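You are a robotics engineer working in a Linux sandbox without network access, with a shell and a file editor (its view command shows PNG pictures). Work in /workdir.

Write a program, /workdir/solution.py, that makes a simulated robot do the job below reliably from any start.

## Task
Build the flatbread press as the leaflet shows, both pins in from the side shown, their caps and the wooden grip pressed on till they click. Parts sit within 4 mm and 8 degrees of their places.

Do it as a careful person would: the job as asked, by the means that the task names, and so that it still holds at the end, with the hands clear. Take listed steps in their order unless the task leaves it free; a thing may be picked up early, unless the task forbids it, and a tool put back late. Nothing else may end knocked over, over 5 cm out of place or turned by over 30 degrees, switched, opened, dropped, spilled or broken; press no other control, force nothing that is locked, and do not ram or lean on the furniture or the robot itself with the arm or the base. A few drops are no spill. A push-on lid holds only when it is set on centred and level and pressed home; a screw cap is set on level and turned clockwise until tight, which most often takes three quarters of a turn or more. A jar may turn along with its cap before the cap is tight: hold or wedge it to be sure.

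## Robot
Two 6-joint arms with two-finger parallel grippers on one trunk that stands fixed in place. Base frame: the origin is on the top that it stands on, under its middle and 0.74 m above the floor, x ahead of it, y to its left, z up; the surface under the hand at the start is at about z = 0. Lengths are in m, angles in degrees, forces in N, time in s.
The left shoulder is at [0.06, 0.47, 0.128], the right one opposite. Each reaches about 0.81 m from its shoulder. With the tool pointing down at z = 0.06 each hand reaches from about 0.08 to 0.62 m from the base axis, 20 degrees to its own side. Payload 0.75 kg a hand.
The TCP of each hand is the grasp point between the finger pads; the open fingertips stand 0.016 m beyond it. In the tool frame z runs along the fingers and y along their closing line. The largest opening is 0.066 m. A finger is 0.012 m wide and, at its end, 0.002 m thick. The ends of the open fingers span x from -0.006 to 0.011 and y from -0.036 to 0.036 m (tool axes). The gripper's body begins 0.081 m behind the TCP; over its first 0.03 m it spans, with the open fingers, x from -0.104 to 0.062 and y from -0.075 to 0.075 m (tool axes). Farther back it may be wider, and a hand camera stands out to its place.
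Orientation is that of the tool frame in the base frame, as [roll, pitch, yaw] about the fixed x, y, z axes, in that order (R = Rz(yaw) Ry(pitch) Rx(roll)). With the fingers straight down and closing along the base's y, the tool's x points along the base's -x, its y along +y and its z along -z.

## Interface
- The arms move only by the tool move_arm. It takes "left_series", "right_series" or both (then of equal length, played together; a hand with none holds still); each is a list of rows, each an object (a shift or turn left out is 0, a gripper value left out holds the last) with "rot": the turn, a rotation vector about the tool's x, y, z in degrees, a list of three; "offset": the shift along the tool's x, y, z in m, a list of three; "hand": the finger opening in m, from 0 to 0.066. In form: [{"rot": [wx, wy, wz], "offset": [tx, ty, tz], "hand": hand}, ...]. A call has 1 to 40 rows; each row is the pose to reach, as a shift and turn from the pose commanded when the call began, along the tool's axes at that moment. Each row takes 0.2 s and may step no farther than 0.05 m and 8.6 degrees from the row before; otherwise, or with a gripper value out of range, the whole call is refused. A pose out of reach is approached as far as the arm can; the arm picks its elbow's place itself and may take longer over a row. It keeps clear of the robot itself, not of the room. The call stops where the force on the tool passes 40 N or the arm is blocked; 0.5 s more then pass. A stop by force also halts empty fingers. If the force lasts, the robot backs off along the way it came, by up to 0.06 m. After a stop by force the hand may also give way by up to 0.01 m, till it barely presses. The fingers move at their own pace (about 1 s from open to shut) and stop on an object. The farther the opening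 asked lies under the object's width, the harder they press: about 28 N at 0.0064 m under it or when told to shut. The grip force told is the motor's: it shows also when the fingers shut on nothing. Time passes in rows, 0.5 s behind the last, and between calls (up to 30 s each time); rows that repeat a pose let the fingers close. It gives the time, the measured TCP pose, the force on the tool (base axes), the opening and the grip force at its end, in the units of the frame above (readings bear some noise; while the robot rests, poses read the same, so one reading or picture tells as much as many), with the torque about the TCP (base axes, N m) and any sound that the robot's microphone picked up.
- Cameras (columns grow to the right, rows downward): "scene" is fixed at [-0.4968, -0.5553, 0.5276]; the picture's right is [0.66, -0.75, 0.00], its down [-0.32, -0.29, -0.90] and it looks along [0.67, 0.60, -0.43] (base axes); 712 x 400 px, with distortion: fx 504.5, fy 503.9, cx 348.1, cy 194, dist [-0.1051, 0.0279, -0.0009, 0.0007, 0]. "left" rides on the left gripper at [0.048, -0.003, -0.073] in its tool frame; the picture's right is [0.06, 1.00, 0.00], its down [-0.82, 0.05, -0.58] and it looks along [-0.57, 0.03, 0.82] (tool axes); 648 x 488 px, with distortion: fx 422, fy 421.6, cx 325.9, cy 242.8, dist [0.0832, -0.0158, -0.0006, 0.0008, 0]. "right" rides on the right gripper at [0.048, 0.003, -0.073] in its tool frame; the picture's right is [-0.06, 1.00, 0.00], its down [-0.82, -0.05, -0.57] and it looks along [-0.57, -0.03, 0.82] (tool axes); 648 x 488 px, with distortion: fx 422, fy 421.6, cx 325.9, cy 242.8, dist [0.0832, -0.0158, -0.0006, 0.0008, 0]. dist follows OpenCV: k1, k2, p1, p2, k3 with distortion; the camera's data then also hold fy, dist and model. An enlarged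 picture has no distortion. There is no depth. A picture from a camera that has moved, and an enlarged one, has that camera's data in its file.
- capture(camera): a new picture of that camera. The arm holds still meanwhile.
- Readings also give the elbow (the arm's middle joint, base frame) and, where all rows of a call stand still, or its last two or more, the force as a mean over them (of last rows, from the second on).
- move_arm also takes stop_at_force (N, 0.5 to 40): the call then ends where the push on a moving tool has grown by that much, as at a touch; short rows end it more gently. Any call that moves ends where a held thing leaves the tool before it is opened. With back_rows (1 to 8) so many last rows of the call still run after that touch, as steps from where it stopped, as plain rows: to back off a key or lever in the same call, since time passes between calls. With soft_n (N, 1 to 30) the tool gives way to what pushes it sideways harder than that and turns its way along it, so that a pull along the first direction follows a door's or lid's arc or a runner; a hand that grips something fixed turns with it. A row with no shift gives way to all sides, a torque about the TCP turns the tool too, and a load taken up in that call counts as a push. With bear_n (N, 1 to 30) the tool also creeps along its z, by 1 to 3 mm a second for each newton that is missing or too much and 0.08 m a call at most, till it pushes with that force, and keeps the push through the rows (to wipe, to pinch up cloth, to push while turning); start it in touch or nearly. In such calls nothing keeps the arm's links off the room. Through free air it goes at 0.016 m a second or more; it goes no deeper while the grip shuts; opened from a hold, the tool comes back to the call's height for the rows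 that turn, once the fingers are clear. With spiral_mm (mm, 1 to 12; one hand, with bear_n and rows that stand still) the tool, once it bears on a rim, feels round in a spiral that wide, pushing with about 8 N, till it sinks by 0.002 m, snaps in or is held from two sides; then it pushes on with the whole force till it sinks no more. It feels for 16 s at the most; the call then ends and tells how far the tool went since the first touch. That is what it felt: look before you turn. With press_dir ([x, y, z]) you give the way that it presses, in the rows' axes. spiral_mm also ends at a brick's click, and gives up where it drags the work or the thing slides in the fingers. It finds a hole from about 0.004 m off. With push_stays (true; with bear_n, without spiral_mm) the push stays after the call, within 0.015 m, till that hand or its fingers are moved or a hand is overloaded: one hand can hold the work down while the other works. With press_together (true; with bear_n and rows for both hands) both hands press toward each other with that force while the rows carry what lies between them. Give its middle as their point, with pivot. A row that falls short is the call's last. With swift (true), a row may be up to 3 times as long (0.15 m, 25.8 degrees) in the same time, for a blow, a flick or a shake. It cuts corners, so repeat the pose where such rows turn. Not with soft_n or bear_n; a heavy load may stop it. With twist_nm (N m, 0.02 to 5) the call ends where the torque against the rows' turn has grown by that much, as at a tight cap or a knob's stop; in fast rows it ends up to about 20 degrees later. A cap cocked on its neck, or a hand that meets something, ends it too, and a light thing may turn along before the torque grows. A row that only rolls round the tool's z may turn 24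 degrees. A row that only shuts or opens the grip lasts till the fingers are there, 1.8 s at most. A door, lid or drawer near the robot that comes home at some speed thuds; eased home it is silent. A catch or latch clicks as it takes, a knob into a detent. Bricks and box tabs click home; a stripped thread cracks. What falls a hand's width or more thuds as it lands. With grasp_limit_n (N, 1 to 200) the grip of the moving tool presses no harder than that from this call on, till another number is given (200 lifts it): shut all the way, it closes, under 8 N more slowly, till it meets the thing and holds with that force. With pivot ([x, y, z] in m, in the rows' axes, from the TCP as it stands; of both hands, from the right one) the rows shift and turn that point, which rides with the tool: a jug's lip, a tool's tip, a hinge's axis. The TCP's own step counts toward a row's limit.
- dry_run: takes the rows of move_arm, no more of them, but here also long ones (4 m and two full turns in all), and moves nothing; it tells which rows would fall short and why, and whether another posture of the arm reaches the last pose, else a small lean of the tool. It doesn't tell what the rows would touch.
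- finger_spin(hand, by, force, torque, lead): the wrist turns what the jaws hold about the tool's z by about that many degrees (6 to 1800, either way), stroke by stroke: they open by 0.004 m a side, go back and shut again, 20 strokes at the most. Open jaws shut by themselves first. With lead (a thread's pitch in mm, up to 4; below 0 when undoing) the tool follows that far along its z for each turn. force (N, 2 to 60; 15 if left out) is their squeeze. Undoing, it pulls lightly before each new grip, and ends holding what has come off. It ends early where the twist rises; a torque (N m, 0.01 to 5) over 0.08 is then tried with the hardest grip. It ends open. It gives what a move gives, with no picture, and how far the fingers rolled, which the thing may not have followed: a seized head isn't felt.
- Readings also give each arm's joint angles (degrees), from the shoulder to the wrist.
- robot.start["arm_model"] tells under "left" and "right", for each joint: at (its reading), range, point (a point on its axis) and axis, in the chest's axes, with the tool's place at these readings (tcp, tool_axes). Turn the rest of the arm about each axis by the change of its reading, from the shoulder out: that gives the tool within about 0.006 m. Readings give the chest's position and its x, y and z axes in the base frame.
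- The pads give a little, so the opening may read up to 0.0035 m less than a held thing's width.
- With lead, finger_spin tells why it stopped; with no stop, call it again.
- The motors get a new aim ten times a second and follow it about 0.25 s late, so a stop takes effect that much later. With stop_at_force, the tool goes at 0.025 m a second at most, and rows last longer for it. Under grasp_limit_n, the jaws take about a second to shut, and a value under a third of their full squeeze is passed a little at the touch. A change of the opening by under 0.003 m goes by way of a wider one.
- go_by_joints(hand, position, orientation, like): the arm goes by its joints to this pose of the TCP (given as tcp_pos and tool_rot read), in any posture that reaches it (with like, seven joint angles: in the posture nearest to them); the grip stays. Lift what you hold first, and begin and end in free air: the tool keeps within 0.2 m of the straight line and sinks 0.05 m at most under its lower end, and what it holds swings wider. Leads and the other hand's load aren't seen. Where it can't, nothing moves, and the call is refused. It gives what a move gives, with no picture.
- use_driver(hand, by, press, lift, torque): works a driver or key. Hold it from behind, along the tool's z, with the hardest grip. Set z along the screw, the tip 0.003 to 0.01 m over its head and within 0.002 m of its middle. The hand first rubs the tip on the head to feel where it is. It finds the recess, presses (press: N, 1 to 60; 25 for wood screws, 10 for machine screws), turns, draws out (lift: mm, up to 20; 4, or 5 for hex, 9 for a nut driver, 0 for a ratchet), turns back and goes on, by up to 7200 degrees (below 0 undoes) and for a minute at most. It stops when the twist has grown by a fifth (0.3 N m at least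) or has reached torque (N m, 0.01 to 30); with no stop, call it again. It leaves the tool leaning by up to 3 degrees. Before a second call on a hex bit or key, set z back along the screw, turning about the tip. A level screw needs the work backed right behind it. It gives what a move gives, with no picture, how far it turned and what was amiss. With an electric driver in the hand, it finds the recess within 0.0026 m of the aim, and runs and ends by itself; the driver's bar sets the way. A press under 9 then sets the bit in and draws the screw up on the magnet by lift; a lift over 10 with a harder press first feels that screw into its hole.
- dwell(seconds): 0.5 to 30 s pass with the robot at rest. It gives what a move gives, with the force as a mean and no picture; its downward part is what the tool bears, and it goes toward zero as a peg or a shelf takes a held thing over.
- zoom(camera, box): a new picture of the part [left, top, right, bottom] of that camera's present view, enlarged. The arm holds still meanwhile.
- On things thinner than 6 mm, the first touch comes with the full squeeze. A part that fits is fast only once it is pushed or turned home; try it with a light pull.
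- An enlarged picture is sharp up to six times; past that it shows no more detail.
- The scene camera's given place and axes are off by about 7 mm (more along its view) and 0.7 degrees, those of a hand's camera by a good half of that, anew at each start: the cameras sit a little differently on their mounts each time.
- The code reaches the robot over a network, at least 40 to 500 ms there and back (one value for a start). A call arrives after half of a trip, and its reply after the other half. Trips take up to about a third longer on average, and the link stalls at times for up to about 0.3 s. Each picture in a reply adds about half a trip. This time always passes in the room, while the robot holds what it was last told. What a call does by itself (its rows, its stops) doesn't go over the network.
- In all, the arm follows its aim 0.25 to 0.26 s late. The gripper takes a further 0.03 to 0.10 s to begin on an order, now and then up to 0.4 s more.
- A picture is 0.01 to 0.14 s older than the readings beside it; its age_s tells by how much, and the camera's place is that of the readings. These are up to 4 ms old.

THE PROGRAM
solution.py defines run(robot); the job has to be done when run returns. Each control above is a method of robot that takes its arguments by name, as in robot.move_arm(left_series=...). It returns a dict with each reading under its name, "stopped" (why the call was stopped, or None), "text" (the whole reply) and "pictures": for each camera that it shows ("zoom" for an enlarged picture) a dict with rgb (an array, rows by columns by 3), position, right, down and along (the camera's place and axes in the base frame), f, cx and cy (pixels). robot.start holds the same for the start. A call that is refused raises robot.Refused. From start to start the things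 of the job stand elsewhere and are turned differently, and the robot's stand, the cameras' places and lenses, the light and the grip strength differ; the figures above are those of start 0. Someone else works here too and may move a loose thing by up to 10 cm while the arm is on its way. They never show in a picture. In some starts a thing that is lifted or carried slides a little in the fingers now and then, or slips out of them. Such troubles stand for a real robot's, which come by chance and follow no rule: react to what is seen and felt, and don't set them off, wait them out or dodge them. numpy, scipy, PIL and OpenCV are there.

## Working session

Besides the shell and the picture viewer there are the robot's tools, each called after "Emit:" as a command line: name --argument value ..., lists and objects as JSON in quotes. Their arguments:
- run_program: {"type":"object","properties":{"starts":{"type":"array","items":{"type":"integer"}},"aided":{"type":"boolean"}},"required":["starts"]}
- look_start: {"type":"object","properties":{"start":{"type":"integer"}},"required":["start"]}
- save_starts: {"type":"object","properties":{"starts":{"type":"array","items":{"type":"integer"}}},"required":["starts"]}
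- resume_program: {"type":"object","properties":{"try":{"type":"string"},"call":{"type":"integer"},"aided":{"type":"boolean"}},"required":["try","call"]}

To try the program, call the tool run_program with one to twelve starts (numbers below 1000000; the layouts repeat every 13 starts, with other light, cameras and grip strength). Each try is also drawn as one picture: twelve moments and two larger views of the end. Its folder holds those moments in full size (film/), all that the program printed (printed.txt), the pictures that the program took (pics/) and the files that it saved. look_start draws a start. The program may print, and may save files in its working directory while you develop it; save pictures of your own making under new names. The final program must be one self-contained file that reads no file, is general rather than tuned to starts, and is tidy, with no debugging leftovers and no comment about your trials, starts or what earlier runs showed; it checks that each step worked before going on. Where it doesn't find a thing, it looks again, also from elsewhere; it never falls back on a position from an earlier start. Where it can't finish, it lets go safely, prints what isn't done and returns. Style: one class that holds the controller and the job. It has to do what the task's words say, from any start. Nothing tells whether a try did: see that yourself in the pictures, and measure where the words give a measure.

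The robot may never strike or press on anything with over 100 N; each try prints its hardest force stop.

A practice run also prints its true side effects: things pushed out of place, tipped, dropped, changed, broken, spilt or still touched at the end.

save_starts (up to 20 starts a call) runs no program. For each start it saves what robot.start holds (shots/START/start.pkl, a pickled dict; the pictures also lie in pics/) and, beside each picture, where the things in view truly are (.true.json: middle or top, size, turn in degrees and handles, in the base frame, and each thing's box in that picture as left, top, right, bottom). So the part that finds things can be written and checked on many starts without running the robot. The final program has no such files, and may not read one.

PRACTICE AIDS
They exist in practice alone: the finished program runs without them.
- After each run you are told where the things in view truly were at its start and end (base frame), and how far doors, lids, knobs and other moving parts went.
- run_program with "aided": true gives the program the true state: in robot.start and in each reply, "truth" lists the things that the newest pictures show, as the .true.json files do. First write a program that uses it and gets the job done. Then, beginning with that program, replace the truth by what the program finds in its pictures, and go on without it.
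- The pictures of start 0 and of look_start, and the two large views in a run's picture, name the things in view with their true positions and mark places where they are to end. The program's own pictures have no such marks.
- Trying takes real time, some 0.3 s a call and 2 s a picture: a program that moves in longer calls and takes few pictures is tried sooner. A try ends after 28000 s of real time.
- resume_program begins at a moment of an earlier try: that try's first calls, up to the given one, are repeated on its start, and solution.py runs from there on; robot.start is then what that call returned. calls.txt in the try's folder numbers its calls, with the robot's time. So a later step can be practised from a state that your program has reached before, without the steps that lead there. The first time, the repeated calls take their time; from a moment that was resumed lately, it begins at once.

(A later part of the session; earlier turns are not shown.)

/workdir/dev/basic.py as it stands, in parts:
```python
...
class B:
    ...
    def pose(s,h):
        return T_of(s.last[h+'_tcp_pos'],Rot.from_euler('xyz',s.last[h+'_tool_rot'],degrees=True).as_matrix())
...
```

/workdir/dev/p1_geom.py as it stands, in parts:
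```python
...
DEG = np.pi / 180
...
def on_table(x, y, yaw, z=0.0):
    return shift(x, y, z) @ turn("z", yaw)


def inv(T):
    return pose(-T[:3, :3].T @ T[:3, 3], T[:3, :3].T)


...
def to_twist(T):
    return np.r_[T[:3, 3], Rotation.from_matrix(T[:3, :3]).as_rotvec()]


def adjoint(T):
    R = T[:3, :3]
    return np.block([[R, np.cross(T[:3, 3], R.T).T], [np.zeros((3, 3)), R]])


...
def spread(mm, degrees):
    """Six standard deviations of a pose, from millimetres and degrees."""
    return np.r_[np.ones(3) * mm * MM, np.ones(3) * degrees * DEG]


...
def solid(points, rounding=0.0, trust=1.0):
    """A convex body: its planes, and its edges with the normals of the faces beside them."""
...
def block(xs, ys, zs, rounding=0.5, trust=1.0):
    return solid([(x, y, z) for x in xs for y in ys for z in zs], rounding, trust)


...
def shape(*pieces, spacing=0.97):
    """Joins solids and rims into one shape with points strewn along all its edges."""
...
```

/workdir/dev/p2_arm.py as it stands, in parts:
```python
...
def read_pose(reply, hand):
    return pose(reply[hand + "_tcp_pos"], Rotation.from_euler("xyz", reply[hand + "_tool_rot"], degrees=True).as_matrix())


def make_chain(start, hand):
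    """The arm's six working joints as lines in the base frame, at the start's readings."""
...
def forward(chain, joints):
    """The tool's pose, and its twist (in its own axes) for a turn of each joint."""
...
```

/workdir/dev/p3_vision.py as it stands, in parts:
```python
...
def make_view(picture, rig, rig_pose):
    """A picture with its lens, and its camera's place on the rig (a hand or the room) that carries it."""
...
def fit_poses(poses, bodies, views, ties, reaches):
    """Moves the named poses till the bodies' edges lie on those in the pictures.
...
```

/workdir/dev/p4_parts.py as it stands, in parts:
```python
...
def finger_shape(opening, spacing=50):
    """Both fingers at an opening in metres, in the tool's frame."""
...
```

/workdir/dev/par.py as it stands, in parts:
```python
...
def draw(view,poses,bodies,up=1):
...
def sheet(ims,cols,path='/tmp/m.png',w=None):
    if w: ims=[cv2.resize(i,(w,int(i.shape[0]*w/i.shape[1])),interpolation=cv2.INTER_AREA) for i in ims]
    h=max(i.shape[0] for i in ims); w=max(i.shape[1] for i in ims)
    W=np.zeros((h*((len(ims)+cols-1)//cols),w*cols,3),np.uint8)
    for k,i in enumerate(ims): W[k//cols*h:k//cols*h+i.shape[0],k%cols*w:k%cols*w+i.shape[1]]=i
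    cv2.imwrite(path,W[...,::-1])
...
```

```bash
cd /workdir; cat /tmp/o2; cat > dev/a_model.py <<'EOF'
exec(open('/workdir/dev/par.py').read())
np.set_printoptions(suppress=True,linewidth=200)
def grav(ch,q):
    T,J=forward(ch,q); return T,J
for run in ('007_start2','007_start16'):
    st,out=pickle.load(open(f'runs/{run}/true.pkl','rb'))
    for h in('right','left'):
        ch=make_chain(st,h); O=[o for o in out if o['h']==h and o['m']>0.75]
        O=[o for k,o in enumerate(O) if o['n']=='move' or k%8==0]
        for mode in ('q','q+tool','q+tool+world','q+tool+grav','q+tool+slope','q+tool+world+slope'):
            A=[];y=[]
            for o in O:
                q=np.array(o['r'][h+'_joint angles'])[ch.used]*DEG; T,J=forward(ch,q)
                Ad=adjoint(inv(o['Tc'])); cols=[J,(adjoint(inv(o['Tc'])@o['W']))[:,[0,1,5]]*0.3]
                if 'tool' in mode: cols.append(np.eye(6)*[.03,.03,.03,.1,.1,.1])
                if 'world' in mode: cols.append(adjoint(inv(o['Tc'])@pose(ch.points[1]))*[.1,.1,.1,.3,.3,.3])
                if 'grav' in mode: g=J[:3].T@T[2,:3]; cols.append(J*g*3)
                if 'slope' in mode: cols.append(J*(q-np.array([1.1,0,2,0,1.1,0])))
                A.append(np.hstack(cols)); y.append(to_twist(inv(o['Tc'])@o['Tt']))
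            w=np.tile(1/spread(0.7,0.2),len(O)); A=np.vstack(A)*w[:,None]; y=np.hstack(y)*w
            x=np.linalg.solve(A.T@A+np.eye(A.shape[1])/0.04**2,A.T@y); r=((y-A@x)/w).reshape(-1,6)/spread(1,1)
            print(run,h,len(O),'%-18s'%mode,np.sqrt((r**2).mean(0)).round(2),(x[:6]/DEG).round(1),(x[9:]/DEG).round(1) if mode in('q+tool+slope','q+tool+grav') else '')
L=pickle.load(open('runs/005_start3/log.pkl','rb'))
for n,r in L[:17]:
    if n=='move': print(r['t'],r['right_tcp_pos'],r['right_tool_rot'],r['right_joint angles'],r['right_contact_force'])
    elif 'right' in r['pictures']: print('     ',r['pictures']['right']['position'])
EOF
python3 dev/a_model.py
```

```text
left [ 3.9  1.1  0.5 -2.  -0.3  0.7] 1.0
right [ 0.1  0.3 -1.2 -1.   3.4 -4.6] 1.0
007_start2 right 16 q                  [0.68 0.83 0.65 0.2  0.21 0.14] [ 1.2  0.7 -0.9 -2.8 -0.4 -0.2] 
007_start2 right 16 q+tool             [0.51 0.58 0.58 0.17 0.2  0.14] [ 1.2  0.4 -0.7 -2.8 -0.5 -0.2] 
007_start2 right 16 q+tool+world       [0.51 0.52 0.56 0.15 0.2  0.14] [ 1.1 -0.1 -0.8 -2.8 -0.4 -0.2] 
007_start2 right 16 q+tool+grav        [0.54 0.6  0.56 0.15 0.19 0.15] [ 1.2  0.3 -0.7 -2.8 -0.5 -0.2] [ 2.9  0.5  1.5 -1.1  1.7 -0.  -0.  -0.1  0.  -0.2 -0.6 -0. ]
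007_start2 right 16 q+tool+slope       [0.51 0.61 0.58 0.14 0.17 0.15] [ 1.2  0.6 -0.9 -2.8 -0.4 -0.2] [ 2.9  0.3  1.4 -1.2  1.5 -0.  -0.1 -0.2 -0.  -0.2 -0.2 -0.1]
007_start2 right 16 q+tool+world+slope [0.48 0.54 0.57 0.13 0.16 0.15] [ 1.1  0.1 -1.2 -2.8 -0.3 -0.2] 
007_start2 left 15 q                  [3.48 2.53 2.29 0.24 0.38 0.39] [-0.4  0.5 -2.3  3.6  0.4 -1.8] 
007_start2 left 15 q+tool             [0.77 0.81 0.85 0.12 0.21 0.13] [-1.1  0.1 -0.3  3.7 -1.  -2.5] 
007_start2 left 15 q+tool+world       [0.73 0.8  0.9  0.13 0.18 0.13] [-1.   0.6 -0.2  3.9 -1.3 -2.4] 
007_start2 left 15 q+tool+grav        [0.78 0.77 0.74 0.13 0.22 0.14] [-1.2 -0.2 -1.2  3.7 -0.9 -2.5] [ 10.7   4.1 -17.6  -0.6   0.5   0.2   0.   -0.3  -0.8  -0.3   0.5  -0. ]
007_start2 left 15 q+tool+slope       [0.86 0.84 0.91 0.13 0.21 0.13] [-1.3 -0.9  0.2  3.7 -0.4 -2.4] [  7.3   3.9 -10.7  -0.9  -0.2   0.2   1.5   1.3   0.9  -0.3   0.3   0.3]
007_start2 left 15 q+tool+world+slope [0.69 0.81 0.92 0.13 0.19 0.14] [-1.2  0.1  0.3  3.9 -0.9 -2.3] 
007_start16 right 16 q                  [0.65 1.13 0.67 0.14 0.16 0.14] [-1.   0.4 -0.7  1.9  2.1  0.4] 
007_start16 right 16 q+tool             [0.28 0.74 0.55 0.08 0.13 0.14] [-1.1  0.1 -0.3  1.8  1.9  0.2] 
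007_start16 right 16 q+tool+world       [0.27 0.61 0.54 0.08 0.13 0.14] [-1.   0.  -0.1  1.7  1.7  0.1] 
007_start16 right 16 q+tool+grav        [0.29 0.71 0.53 0.08 0.13 0.14] [-1.1 -0.   0.3  1.8  1.9  0.2] [ 4.  -1.8 -2.  -1.6 -0.1  0.   0.  -0.   0.5 -0.1 -0.5  0. ]
007_start16 right 16 q+tool+slope       [0.28 0.73 0.52 0.09 0.13 0.14] [-1.1  0.2 -0.4  1.8  1.9  0.2] [ 3.7 -1.8 -1.6 -1.7  0.1  0.  -0.1  0.1  0.2 -0.   0.  -0.1]
007_start16 right 16 q+tool+world+slope [0.27 0.59 0.51 0.08 0.13 0.14] [-1.   0.3 -0.4  1.7  1.7  0.1] 
007_start16 left 16 q                  [0.89 1.33 0.96 0.22 0.18 0.21] [ 0.1  0.1 -0.5  1.5 -0.7 -0.1] 
007_start16 left 16 q+tool             [0.36 0.98 0.85 0.18 0.16 0.19] [ 0.1 -0.2  0.   1.4 -1.  -0.1] 
007_start16 left 16 q+tool+world       [0.27 0.84 0.88 0.17 0.16 0.18] [ 0.1  0.1  0.3  1.3 -1.3 -0.2] 
007_start16 left 16 q+tool+grav        [0.34 0.94 0.81 0.19 0.15 0.18] [ 0.1 -0.3  0.8  1.4 -1.1 -0.1] [ 5.1 -0.8 -1.9  1.4  1.1  0.  -0.  -0.   0.8  0.3 -0.9  0. ]
007_start16 left 16 q+tool+slope       [0.41 0.95 0.62 0.21 0.17 0.15] [ 0.1  0.2 -0.5  1.4 -0.9 -0.2] [ 4.4 -0.7 -1.7  1.6  1.3  0.  -0.3  0.2  0.4  0.2  0.2 -0.2]
007_start16 left 16 q+tool+world+slope [0.39 0.81 0.62 0.17 0.17 0.15] [ 0.1  0.5 -0.5  1.3 -1.3 -0.3] 
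3.1 [0.203, -0.2508, 0.1527] [-179.5, 0.1, -90.9] [57.2, -16.6, 0.0, 122.1, -0.4, 74.2, -31.9] [0.7, -0.3, 4.2]
4.2 [0.203, -0.2508, 0.1522] [-179.5, 0.1, -90.8] [57.2, -16.5, 0.0, 122.1, -0.4, 74.1, -31.9] [0.4, 0.1, 3.3]
      [ 0.1995 -0.2992  0.225 ]
7.0 [0.2022, -0.2506, 0.1516] [-179.5, 0.0, -90.4] [57.3, -16.5, 0.0, 122.2, -0.4, 74.1, -32.2] [1.6, 1.1, 2.7]
      [ 0.199  -0.2991  0.2248]
9.8 [0.2022, -0.2506, 0.1512] [-179.6, -0.1, -90.4] [57.4, -16.4, 0.0, 122.2, -0.4, 74.1, -32.2] [0.2, -1.0, 1.4]
      [ 0.199  -0.299   0.2241]
12.2 [0.2021, -0.2506, 0.1509] [-179.6, -0.1, -90.4] [57.4, -16.4, 0.0, 122.3, -0.4, 74.1, -32.2] [-0.9, -1.9, 0.3]
      [ 0.1989 -0.299   0.2239]
15.1 [0.202, -0.2507, 0.1507] [-179.7, -0.2, -90.3] [57.4, -16.3, 0.0, 122.3, -0.4, 74.1, -32.2] [-1.7, -1.9, 0.2]
      [ 0.199  -0.2989  0.2237]
19.1 [0.2017, -0.2507, 0.1503] [-179.7, -0.3, -90.3] [57.4, -16.3, 0.0, 122.3, -0.4, 74.1, -32.2] [1.8, 2.4, 2.6]
```

```bash
cd /workdir; cat > dev/a_dead.py <<'EOF'
exec(open('/workdir/dev/par.py').read())
np.set_printoptions(suppress=True,linewidth=200)
for run in ('007_start2','007_start16'):
  L=pickle.load(open('runs/'+run+'/log.pkl','rb')); st=L[0][1]
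  for h0 in('right','left'):
    ch=make_chain(st,h0); cum=0; R=[]
    for n,r in L:
        if type(n) is tuple and n[1]==h0:
            cum+=n[2]; T=read_pose(r,h0); q=np.array(r[h0+'_joint angles'])[ch.used]; J=forward(ch,q*DEG)[1]
            tau=J.T@np.r_[T[:3,:3].T@r[h0+'_contact_force'],T[:3,:3].T@r[h0+'_moment']]
            R.append(np.r_[cum-q,tau])
    R=np.array(R); up=np.r_[R[7:12],R[35:40]]; dn=R[19:28]
    d=(up.mean(0)-dn.mean(0))/2; print(run,h0,'d',d[:6].round(2),'tau',d[6:].round(2),'kp',(-d[6:]/d[:6]).round(1),'scatter',dn[:,:6].std(0).round(2),'mid',((up.mean(0)+dn.mean(0))/2)[6:].round(1))
L=pickle.load(open('runs/005_start3/log.pkl','rb')); ims=[]
hand=shape(block((-26,26),(-75,75),(-100,-62),0),block((-104,-48),(-24,24),(-140,-90),0),block((38,62),(-11,11),(-92,-66),0),block((-40,22),(-24,24),(-150,-100),0),block((-22,22),(-36,36),(-225,-150),0))
for n,r in L:
    if n=='move': last=r
    if n=='scene':
        v=make_view(r['pictures']['zoom'],'room',np.eye(4)); v.image=v.image
        T=read_pose(last,'right'); F=finger_shape(0.066,1); F.sharp[:]=False
        rr=fit_poses({'room':np.eye(4),'f':T},[('f',F,None)],[v],[('room',None,np.eye(4),spread(.01,.01)),('f',None,T,spread(8,1))],[15,10,6,4,2])
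        v.rgb=(255*(v.rgb/255)**0.7).astype(np.uint8)
        ims.append(draw(v,rr.poses,[('f',hand,None),('f',F,None)],2)[:760,250:1100])
sheet(ims,2,w=750)
EOF
python3 dev/a_dead.py
cat > dev/a_room.py <<'EOF'
exec(open('/workdir/dev/par.py').read())
def tube(a,b,r):
    ang=np.arange(16)*np.pi/8; return solid([(p[0]+r*np.cos(t),p[1]+r*np.sin(t),p[2]) for p in(a,b) for t in ang])
room=shape(tube((0,0,0),(0,0,42),50),tube((0,0,42),(0,0,110),36),tube((0,0,110),(-130,0,600),20),*[tube((60,s*470,z0),(60,s*470,z1),r) for s in(1,-1) for z0,z1,r in((0,15,120),(15,80,72),(80,150,55))])
leaf=shape(solid([(-96,y,0) for y in(-210,210)]+[(96,y,z) for y in(-210,210) for z in (0,265)]))
ims=[]
for n in(0,11,9,1):
    s=pickle.load(open(f'shots/{n}/start.pkl','rb')); v=make_view(s['pictures']['scene'],'room',np.eye(4))
    t=[t for t in json.load(open(f'shots/{n}/pics/000_scene.true.json'))['things'] if t['name']=='leaflet']
    P={'room':np.eye(4)}; B=[('room',room,None)]
    if t: P['l']=on_table(*t[0]['centre'][:2],t[0]['yaw']+90); B.append(('l',leaf,None))
    ims.append(draw(v,P,B))
sheet(ims,2,'/tmp/m1.png')
EOF
python3 dev/a_room.py
```

```text
007_start2 right d [0.36 0.57 0.39 0.1  0.1  0.32] tau [-0.24 -1.36 -0.96 -0.2  -0.01 -0.1 ] kp [0.7 2.4 2.5 1.9 0.1 0.3] scatter [0.12 0.12 0.13 0.18 0.12 0.19] mid [ 0.   0.3 -0.   0.  -0.1  0. ]
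007_start2 left d [0.26 0.52 0.44 0.12 0.09 0.12] tau [-0.23 -1.42 -1.06 -0.18 -0.05 -0.09] kp [0.9 2.7 2.4 1.4 0.5 0.8] scatter [0.05 0.14 0.23 0.16 0.16 0.08] mid [-0.   0.3 -0.  -0.  -0.1 -0. ]
007_start16 right d [0.25 0.54 0.3  0.11 0.2  0.34] tau [-0.26 -1.23 -1.03 -0.23 -0.12 -0.12] kp [1.  2.3 3.4 2.1 0.6 0.4] scatter [0.13 0.07 0.12 0.1  0.1  0.18] mid [-0.   0.3  0.1 -0.  -0.1  0. ]
007_start16 left d [0.27 0.61 0.4  0.18 0.19 0.09] tau [-0.32 -1.54 -1.08 -0.24 -0.07 -0.11] kp [1.2 2.5 2.7 1.3 0.4 1.2] scatter [0.09 0.1  0.12 0.09 0.11 0.11] mid [ 0.   0.4  0.2 -0.  -0.1 -0. ]
```

View /tmp/m.png

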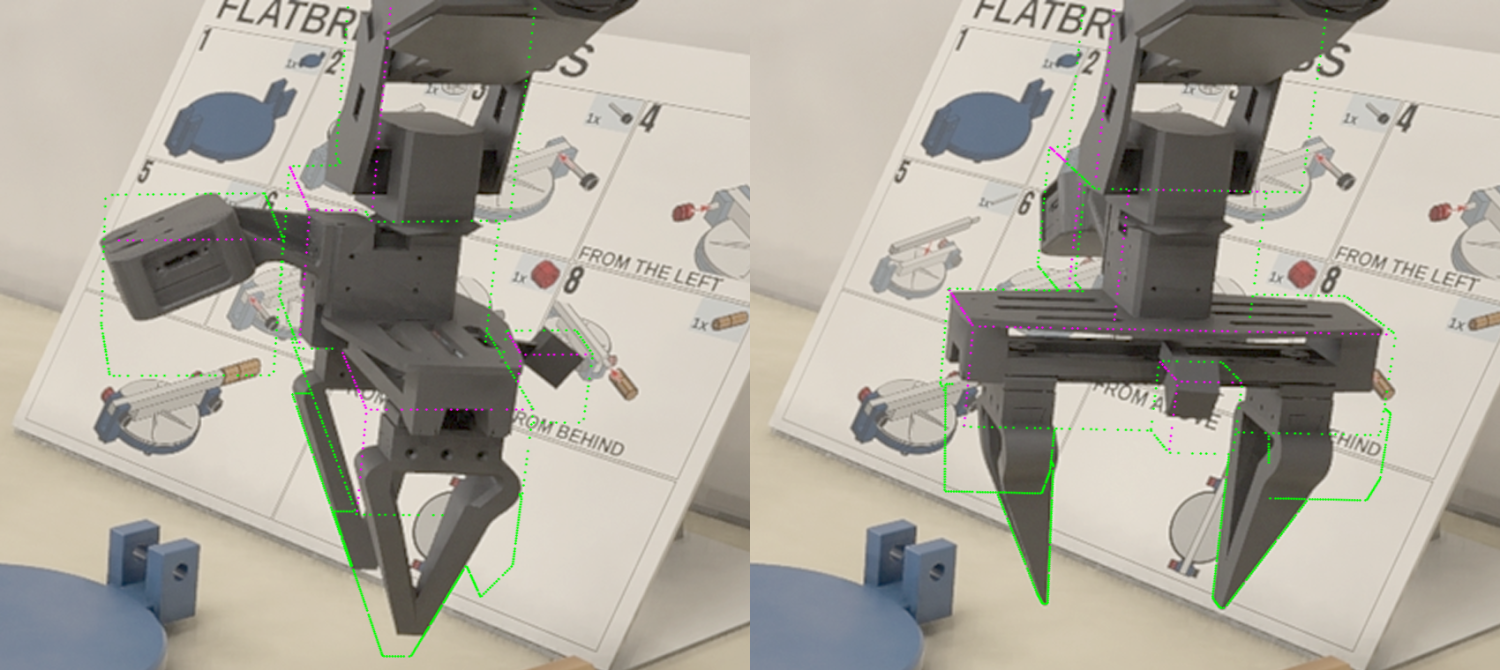

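View /tmp/m1.png

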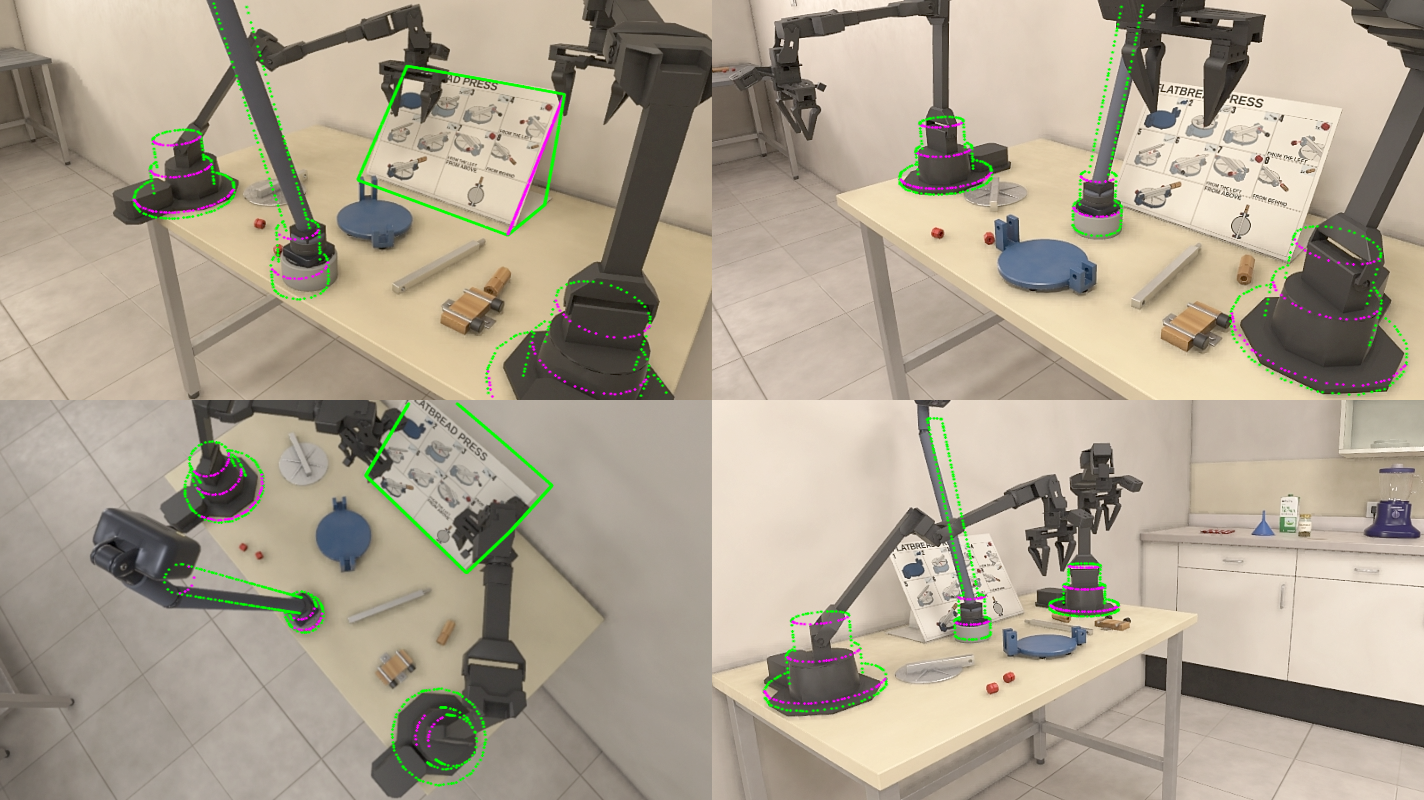

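```bash
cd /workdir; ls; ls dev runs; cat dev/p1_geom.py dev/p2_arm.py
```

```text
dev
pics
runs
shots
solution.py
start0
dev:
__pycache__
a_dead.py
a_model.py
a_room.py
a_steps.py
a_true.py
basic.py
dims.py
f_base.py
f_fing.py
f_rest.py
mont.py
p1_geom.py
p2_arm.py
p3_vision.py
p4_parts.py
par.py

runs:
002_start1
003_start3
004_start3
005_start3
006_start16
006_start2
007_start16
007_start2
from types import SimpleNamespace as Bag

import cv2
import numpy as np
from scipy.spatial import ConvexHull
from scipy.spatial.transform import Rotation

MM = 0.001
DEG = np.pi / 180


# ---------------------------------------------------------------- poses

def pose(position=(0, 0, 0), rotation=np.eye(3)):
    T = np.eye(4)
    T[:3, :3], T[:3, 3] = rotation, position
    return T


def shift(x=0.0, y=0.0, z=0.0):
    return pose((x, y, z))


def turn(axis, degrees):
    return pose(rotation=Rotation.from_euler(axis, degrees, degrees=True).as_matrix())


def on_table(x, y, yaw, z=0.0):
    return shift(x, y, z) @ turn("z", yaw)


def inv(T):
    return pose(-T[:3, :3].T @ T[:3, 3], T[:3, :3].T)


def apply(T, points):
    return np.asarray(points, float) @ T[:3, :3].T + T[:3, 3]


def from_twist(v):
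    return pose(v[:3], cv2.Rodrigues(np.array(v[3:], float))[0])


def to_twist(T):
    return np.r_[T[:3, 3], Rotation.from_matrix(T[:3, :3]).as_rotvec()]


def adjoint(T):
    R = T[:3, :3]
    return np.block([[R, np.cross(T[:3, 3], R.T).T], [np.zeros((3, 3)), R]])


def yaw_of(T):
    return np.arctan2(T[1, 0], T[0, 0]) / DEG


def wrap(degrees):
    return (degrees + 180) % 360 - 180


def unit(v):
    return v / (np.linalg.norm(v, axis=-1, keepdims=True) + 1e-12)


def spread(mm, degrees):
    """Six standard deviations of a pose, from millimetres and degrees."""
    return np.r_[np.ones(3) * mm * MM, np.ones(3) * degrees * DEG]


# ---------------------------------------------------------------- shapes (given in mm)

def solid(points, rounding=0.0, trust=1.0):
    """A convex body: its planes, and its edges with the normals of the faces beside them."""
    points = np.asarray(points, float) * MM
    hull = ConvexHull(points)
    normals, edges = hull.equations[:, :3], {}
    for i, (corners, neighbours) in enumerate(zip(hull.simplices, hull.neighbors)):
        for k, j in enumerate(neighbours):
            if i < j and normals[i] @ normals[j] < 0.99999:
                a, b = sorted(np.delete(corners, k))
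                edges[a, b] = np.r_[points[a], points[b], normals[i], normals[j]]
    first = np.unique(hull.equations.round(5) + 0.0, axis=0, return_index=True)[1]
    return Bag(points=points, planes=hull.equations[first], rounding=rounding * MM, trust=trust,
               edges=np.array([edges[k] for k in sorted(edges)]))


def block(xs, ys, zs, rounding=0.5, trust=1.0):
    return solid([(x, y, z) for x in xs for y in ys for z in zs], rounding, trust)


def lathe(profile, sides, axis="x", rounding=0.0, trust=1.0):
    """A round or polygonal body from (place along the axis, radius) pairs."""
    angles = (np.arange(sides) + 0.5) * 2 * np.pi / sides
    points = np.array([(h, r * np.cos(a), r * np.sin(a)) for h, r in profile for a in angles])
    return solid(points if axis == "x" else points[:, [1, 2, 0]], rounding, trust)


def rim(centre, normal, radius, sides=24):
    """The mouth of a hole, as edges that lie in a flat face."""
    normal = np.array(normal, float)
    angles = (np.arange(sides + 1) + 0.5)[:, None] * 2 * np.pi / sides
    ring = (centre + radius * (np.cos(angles) * np.cross(normal, (0, 0, 1)) + np.sin(angles) * (0, 0, 1))) * MM
    return Bag(edges=np.c_[ring[:-1], ring[1:], np.tile(normal, (sides, 2))], rounding=0.0, trust=0.6, planes=None)


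def shape(*pieces, spacing=0.97):
    """Joins solids and rims into one shape with points strewn along all its edges."""
    rows = []
    for k, piece in enumerate(pieces):
        for a, b, n1, n2 in piece.edges.reshape(-1, 4, 3):
            count = int(np.linalg.norm(b - a) / (spacing * MM)) + 1
            along = (np.arange(count)[:, None] + 0.5) / count
            rest = np.r_[unit(b - a), n1, n2, piece.rounding, piece.trust, k, piece.planes is None]
            rows.append(np.c_[a + along * (b - a), np.tile(rest, (count, 1))])
    rows = np.vstack(rows)
    n1, n2 = rows[:, 6:9], rows[:, 9:12]
    bend = (n1 * n2).sum(1)
    solids = [(k, piece) for k, piece in enumerate(pieces) if piece.planes is not None]
    return Bag(core=rows[:, :3] - rows[:, 12:13] * (n1 + n2) / (1 + bend[:, None]), tangent=rows[:, 3:6], n1=n1, n2=n2,
               rounding=rows[:, 12], trust=rows[:, 13], owner=rows[:, 14], sharp=(bend < 0.8) | (rows[:, 15] > 0),
               solids=solids, points=np.vstack([piece.points for _, piece in solids]))


# ---------------------------------------------------------------- arm kinematics

def read_pose(reply, hand):
    return pose(reply[hand + "_tcp_pos"], Rotation.from_euler("xyz", reply[hand + "_tool_rot"], degrees=True).as_matrix())


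def make_chain(start, hand):
    """The arm's six working joints as lines in the base frame, at the start's readings."""
    model = start["arm_model"][hand]
    chest = pose(start["chest position"], np.array(start["chest axes"]).T)
    used = [k for k, (low, high) in enumerate(model["range"]) if high > low]
    return Bag(used=used, at=np.array(model["at"])[used] * DEG, limits=np.array(model["range"])[used] * DEG,
               points=apply(chest, np.array(model["point"])[used]),
               axes=unit(np.array(model["axis"])[used] @ chest[:3, :3].T), tool=read_pose(start, hand))


def forward(chain, joints):
    """The tool's pose, and its twist (in its own axes) for a turn of each joint."""
    T, points, axes = np.eye(4), [], []
    for point, axis, angle in zip(chain.points, chain.axes, joints - chain.at):
        points.append(apply(T, point))
        axes.append(T[:3, :3] @ axis)
        R = cv2.Rodrigues(axis * angle)[0]
        T = T @ pose(point - R @ point, R)
    T = T @ chain.tool
    return T, np.c_[np.cross(axes, T[:3, 3] - points) @ T[:3, :3], axes @ T[:3, :3]].T


def solve_joints(chain, goal, joints, rounds=25):
    """Joint angles near the given ones that put the tool at the goal, or None."""
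    for _ in range(rounds):
        T, J = forward(chain, joints)
        error = to_twist(inv(T) @ goal)
        if np.abs(error).max() < 2e-5:
            return joints
        step = np.linalg.solve(J.T @ J + 1e-6 * np.eye(6), J.T @ error)
        joints = joints + step / max(1, np.abs(step).max() / 0.4)
    return None
```

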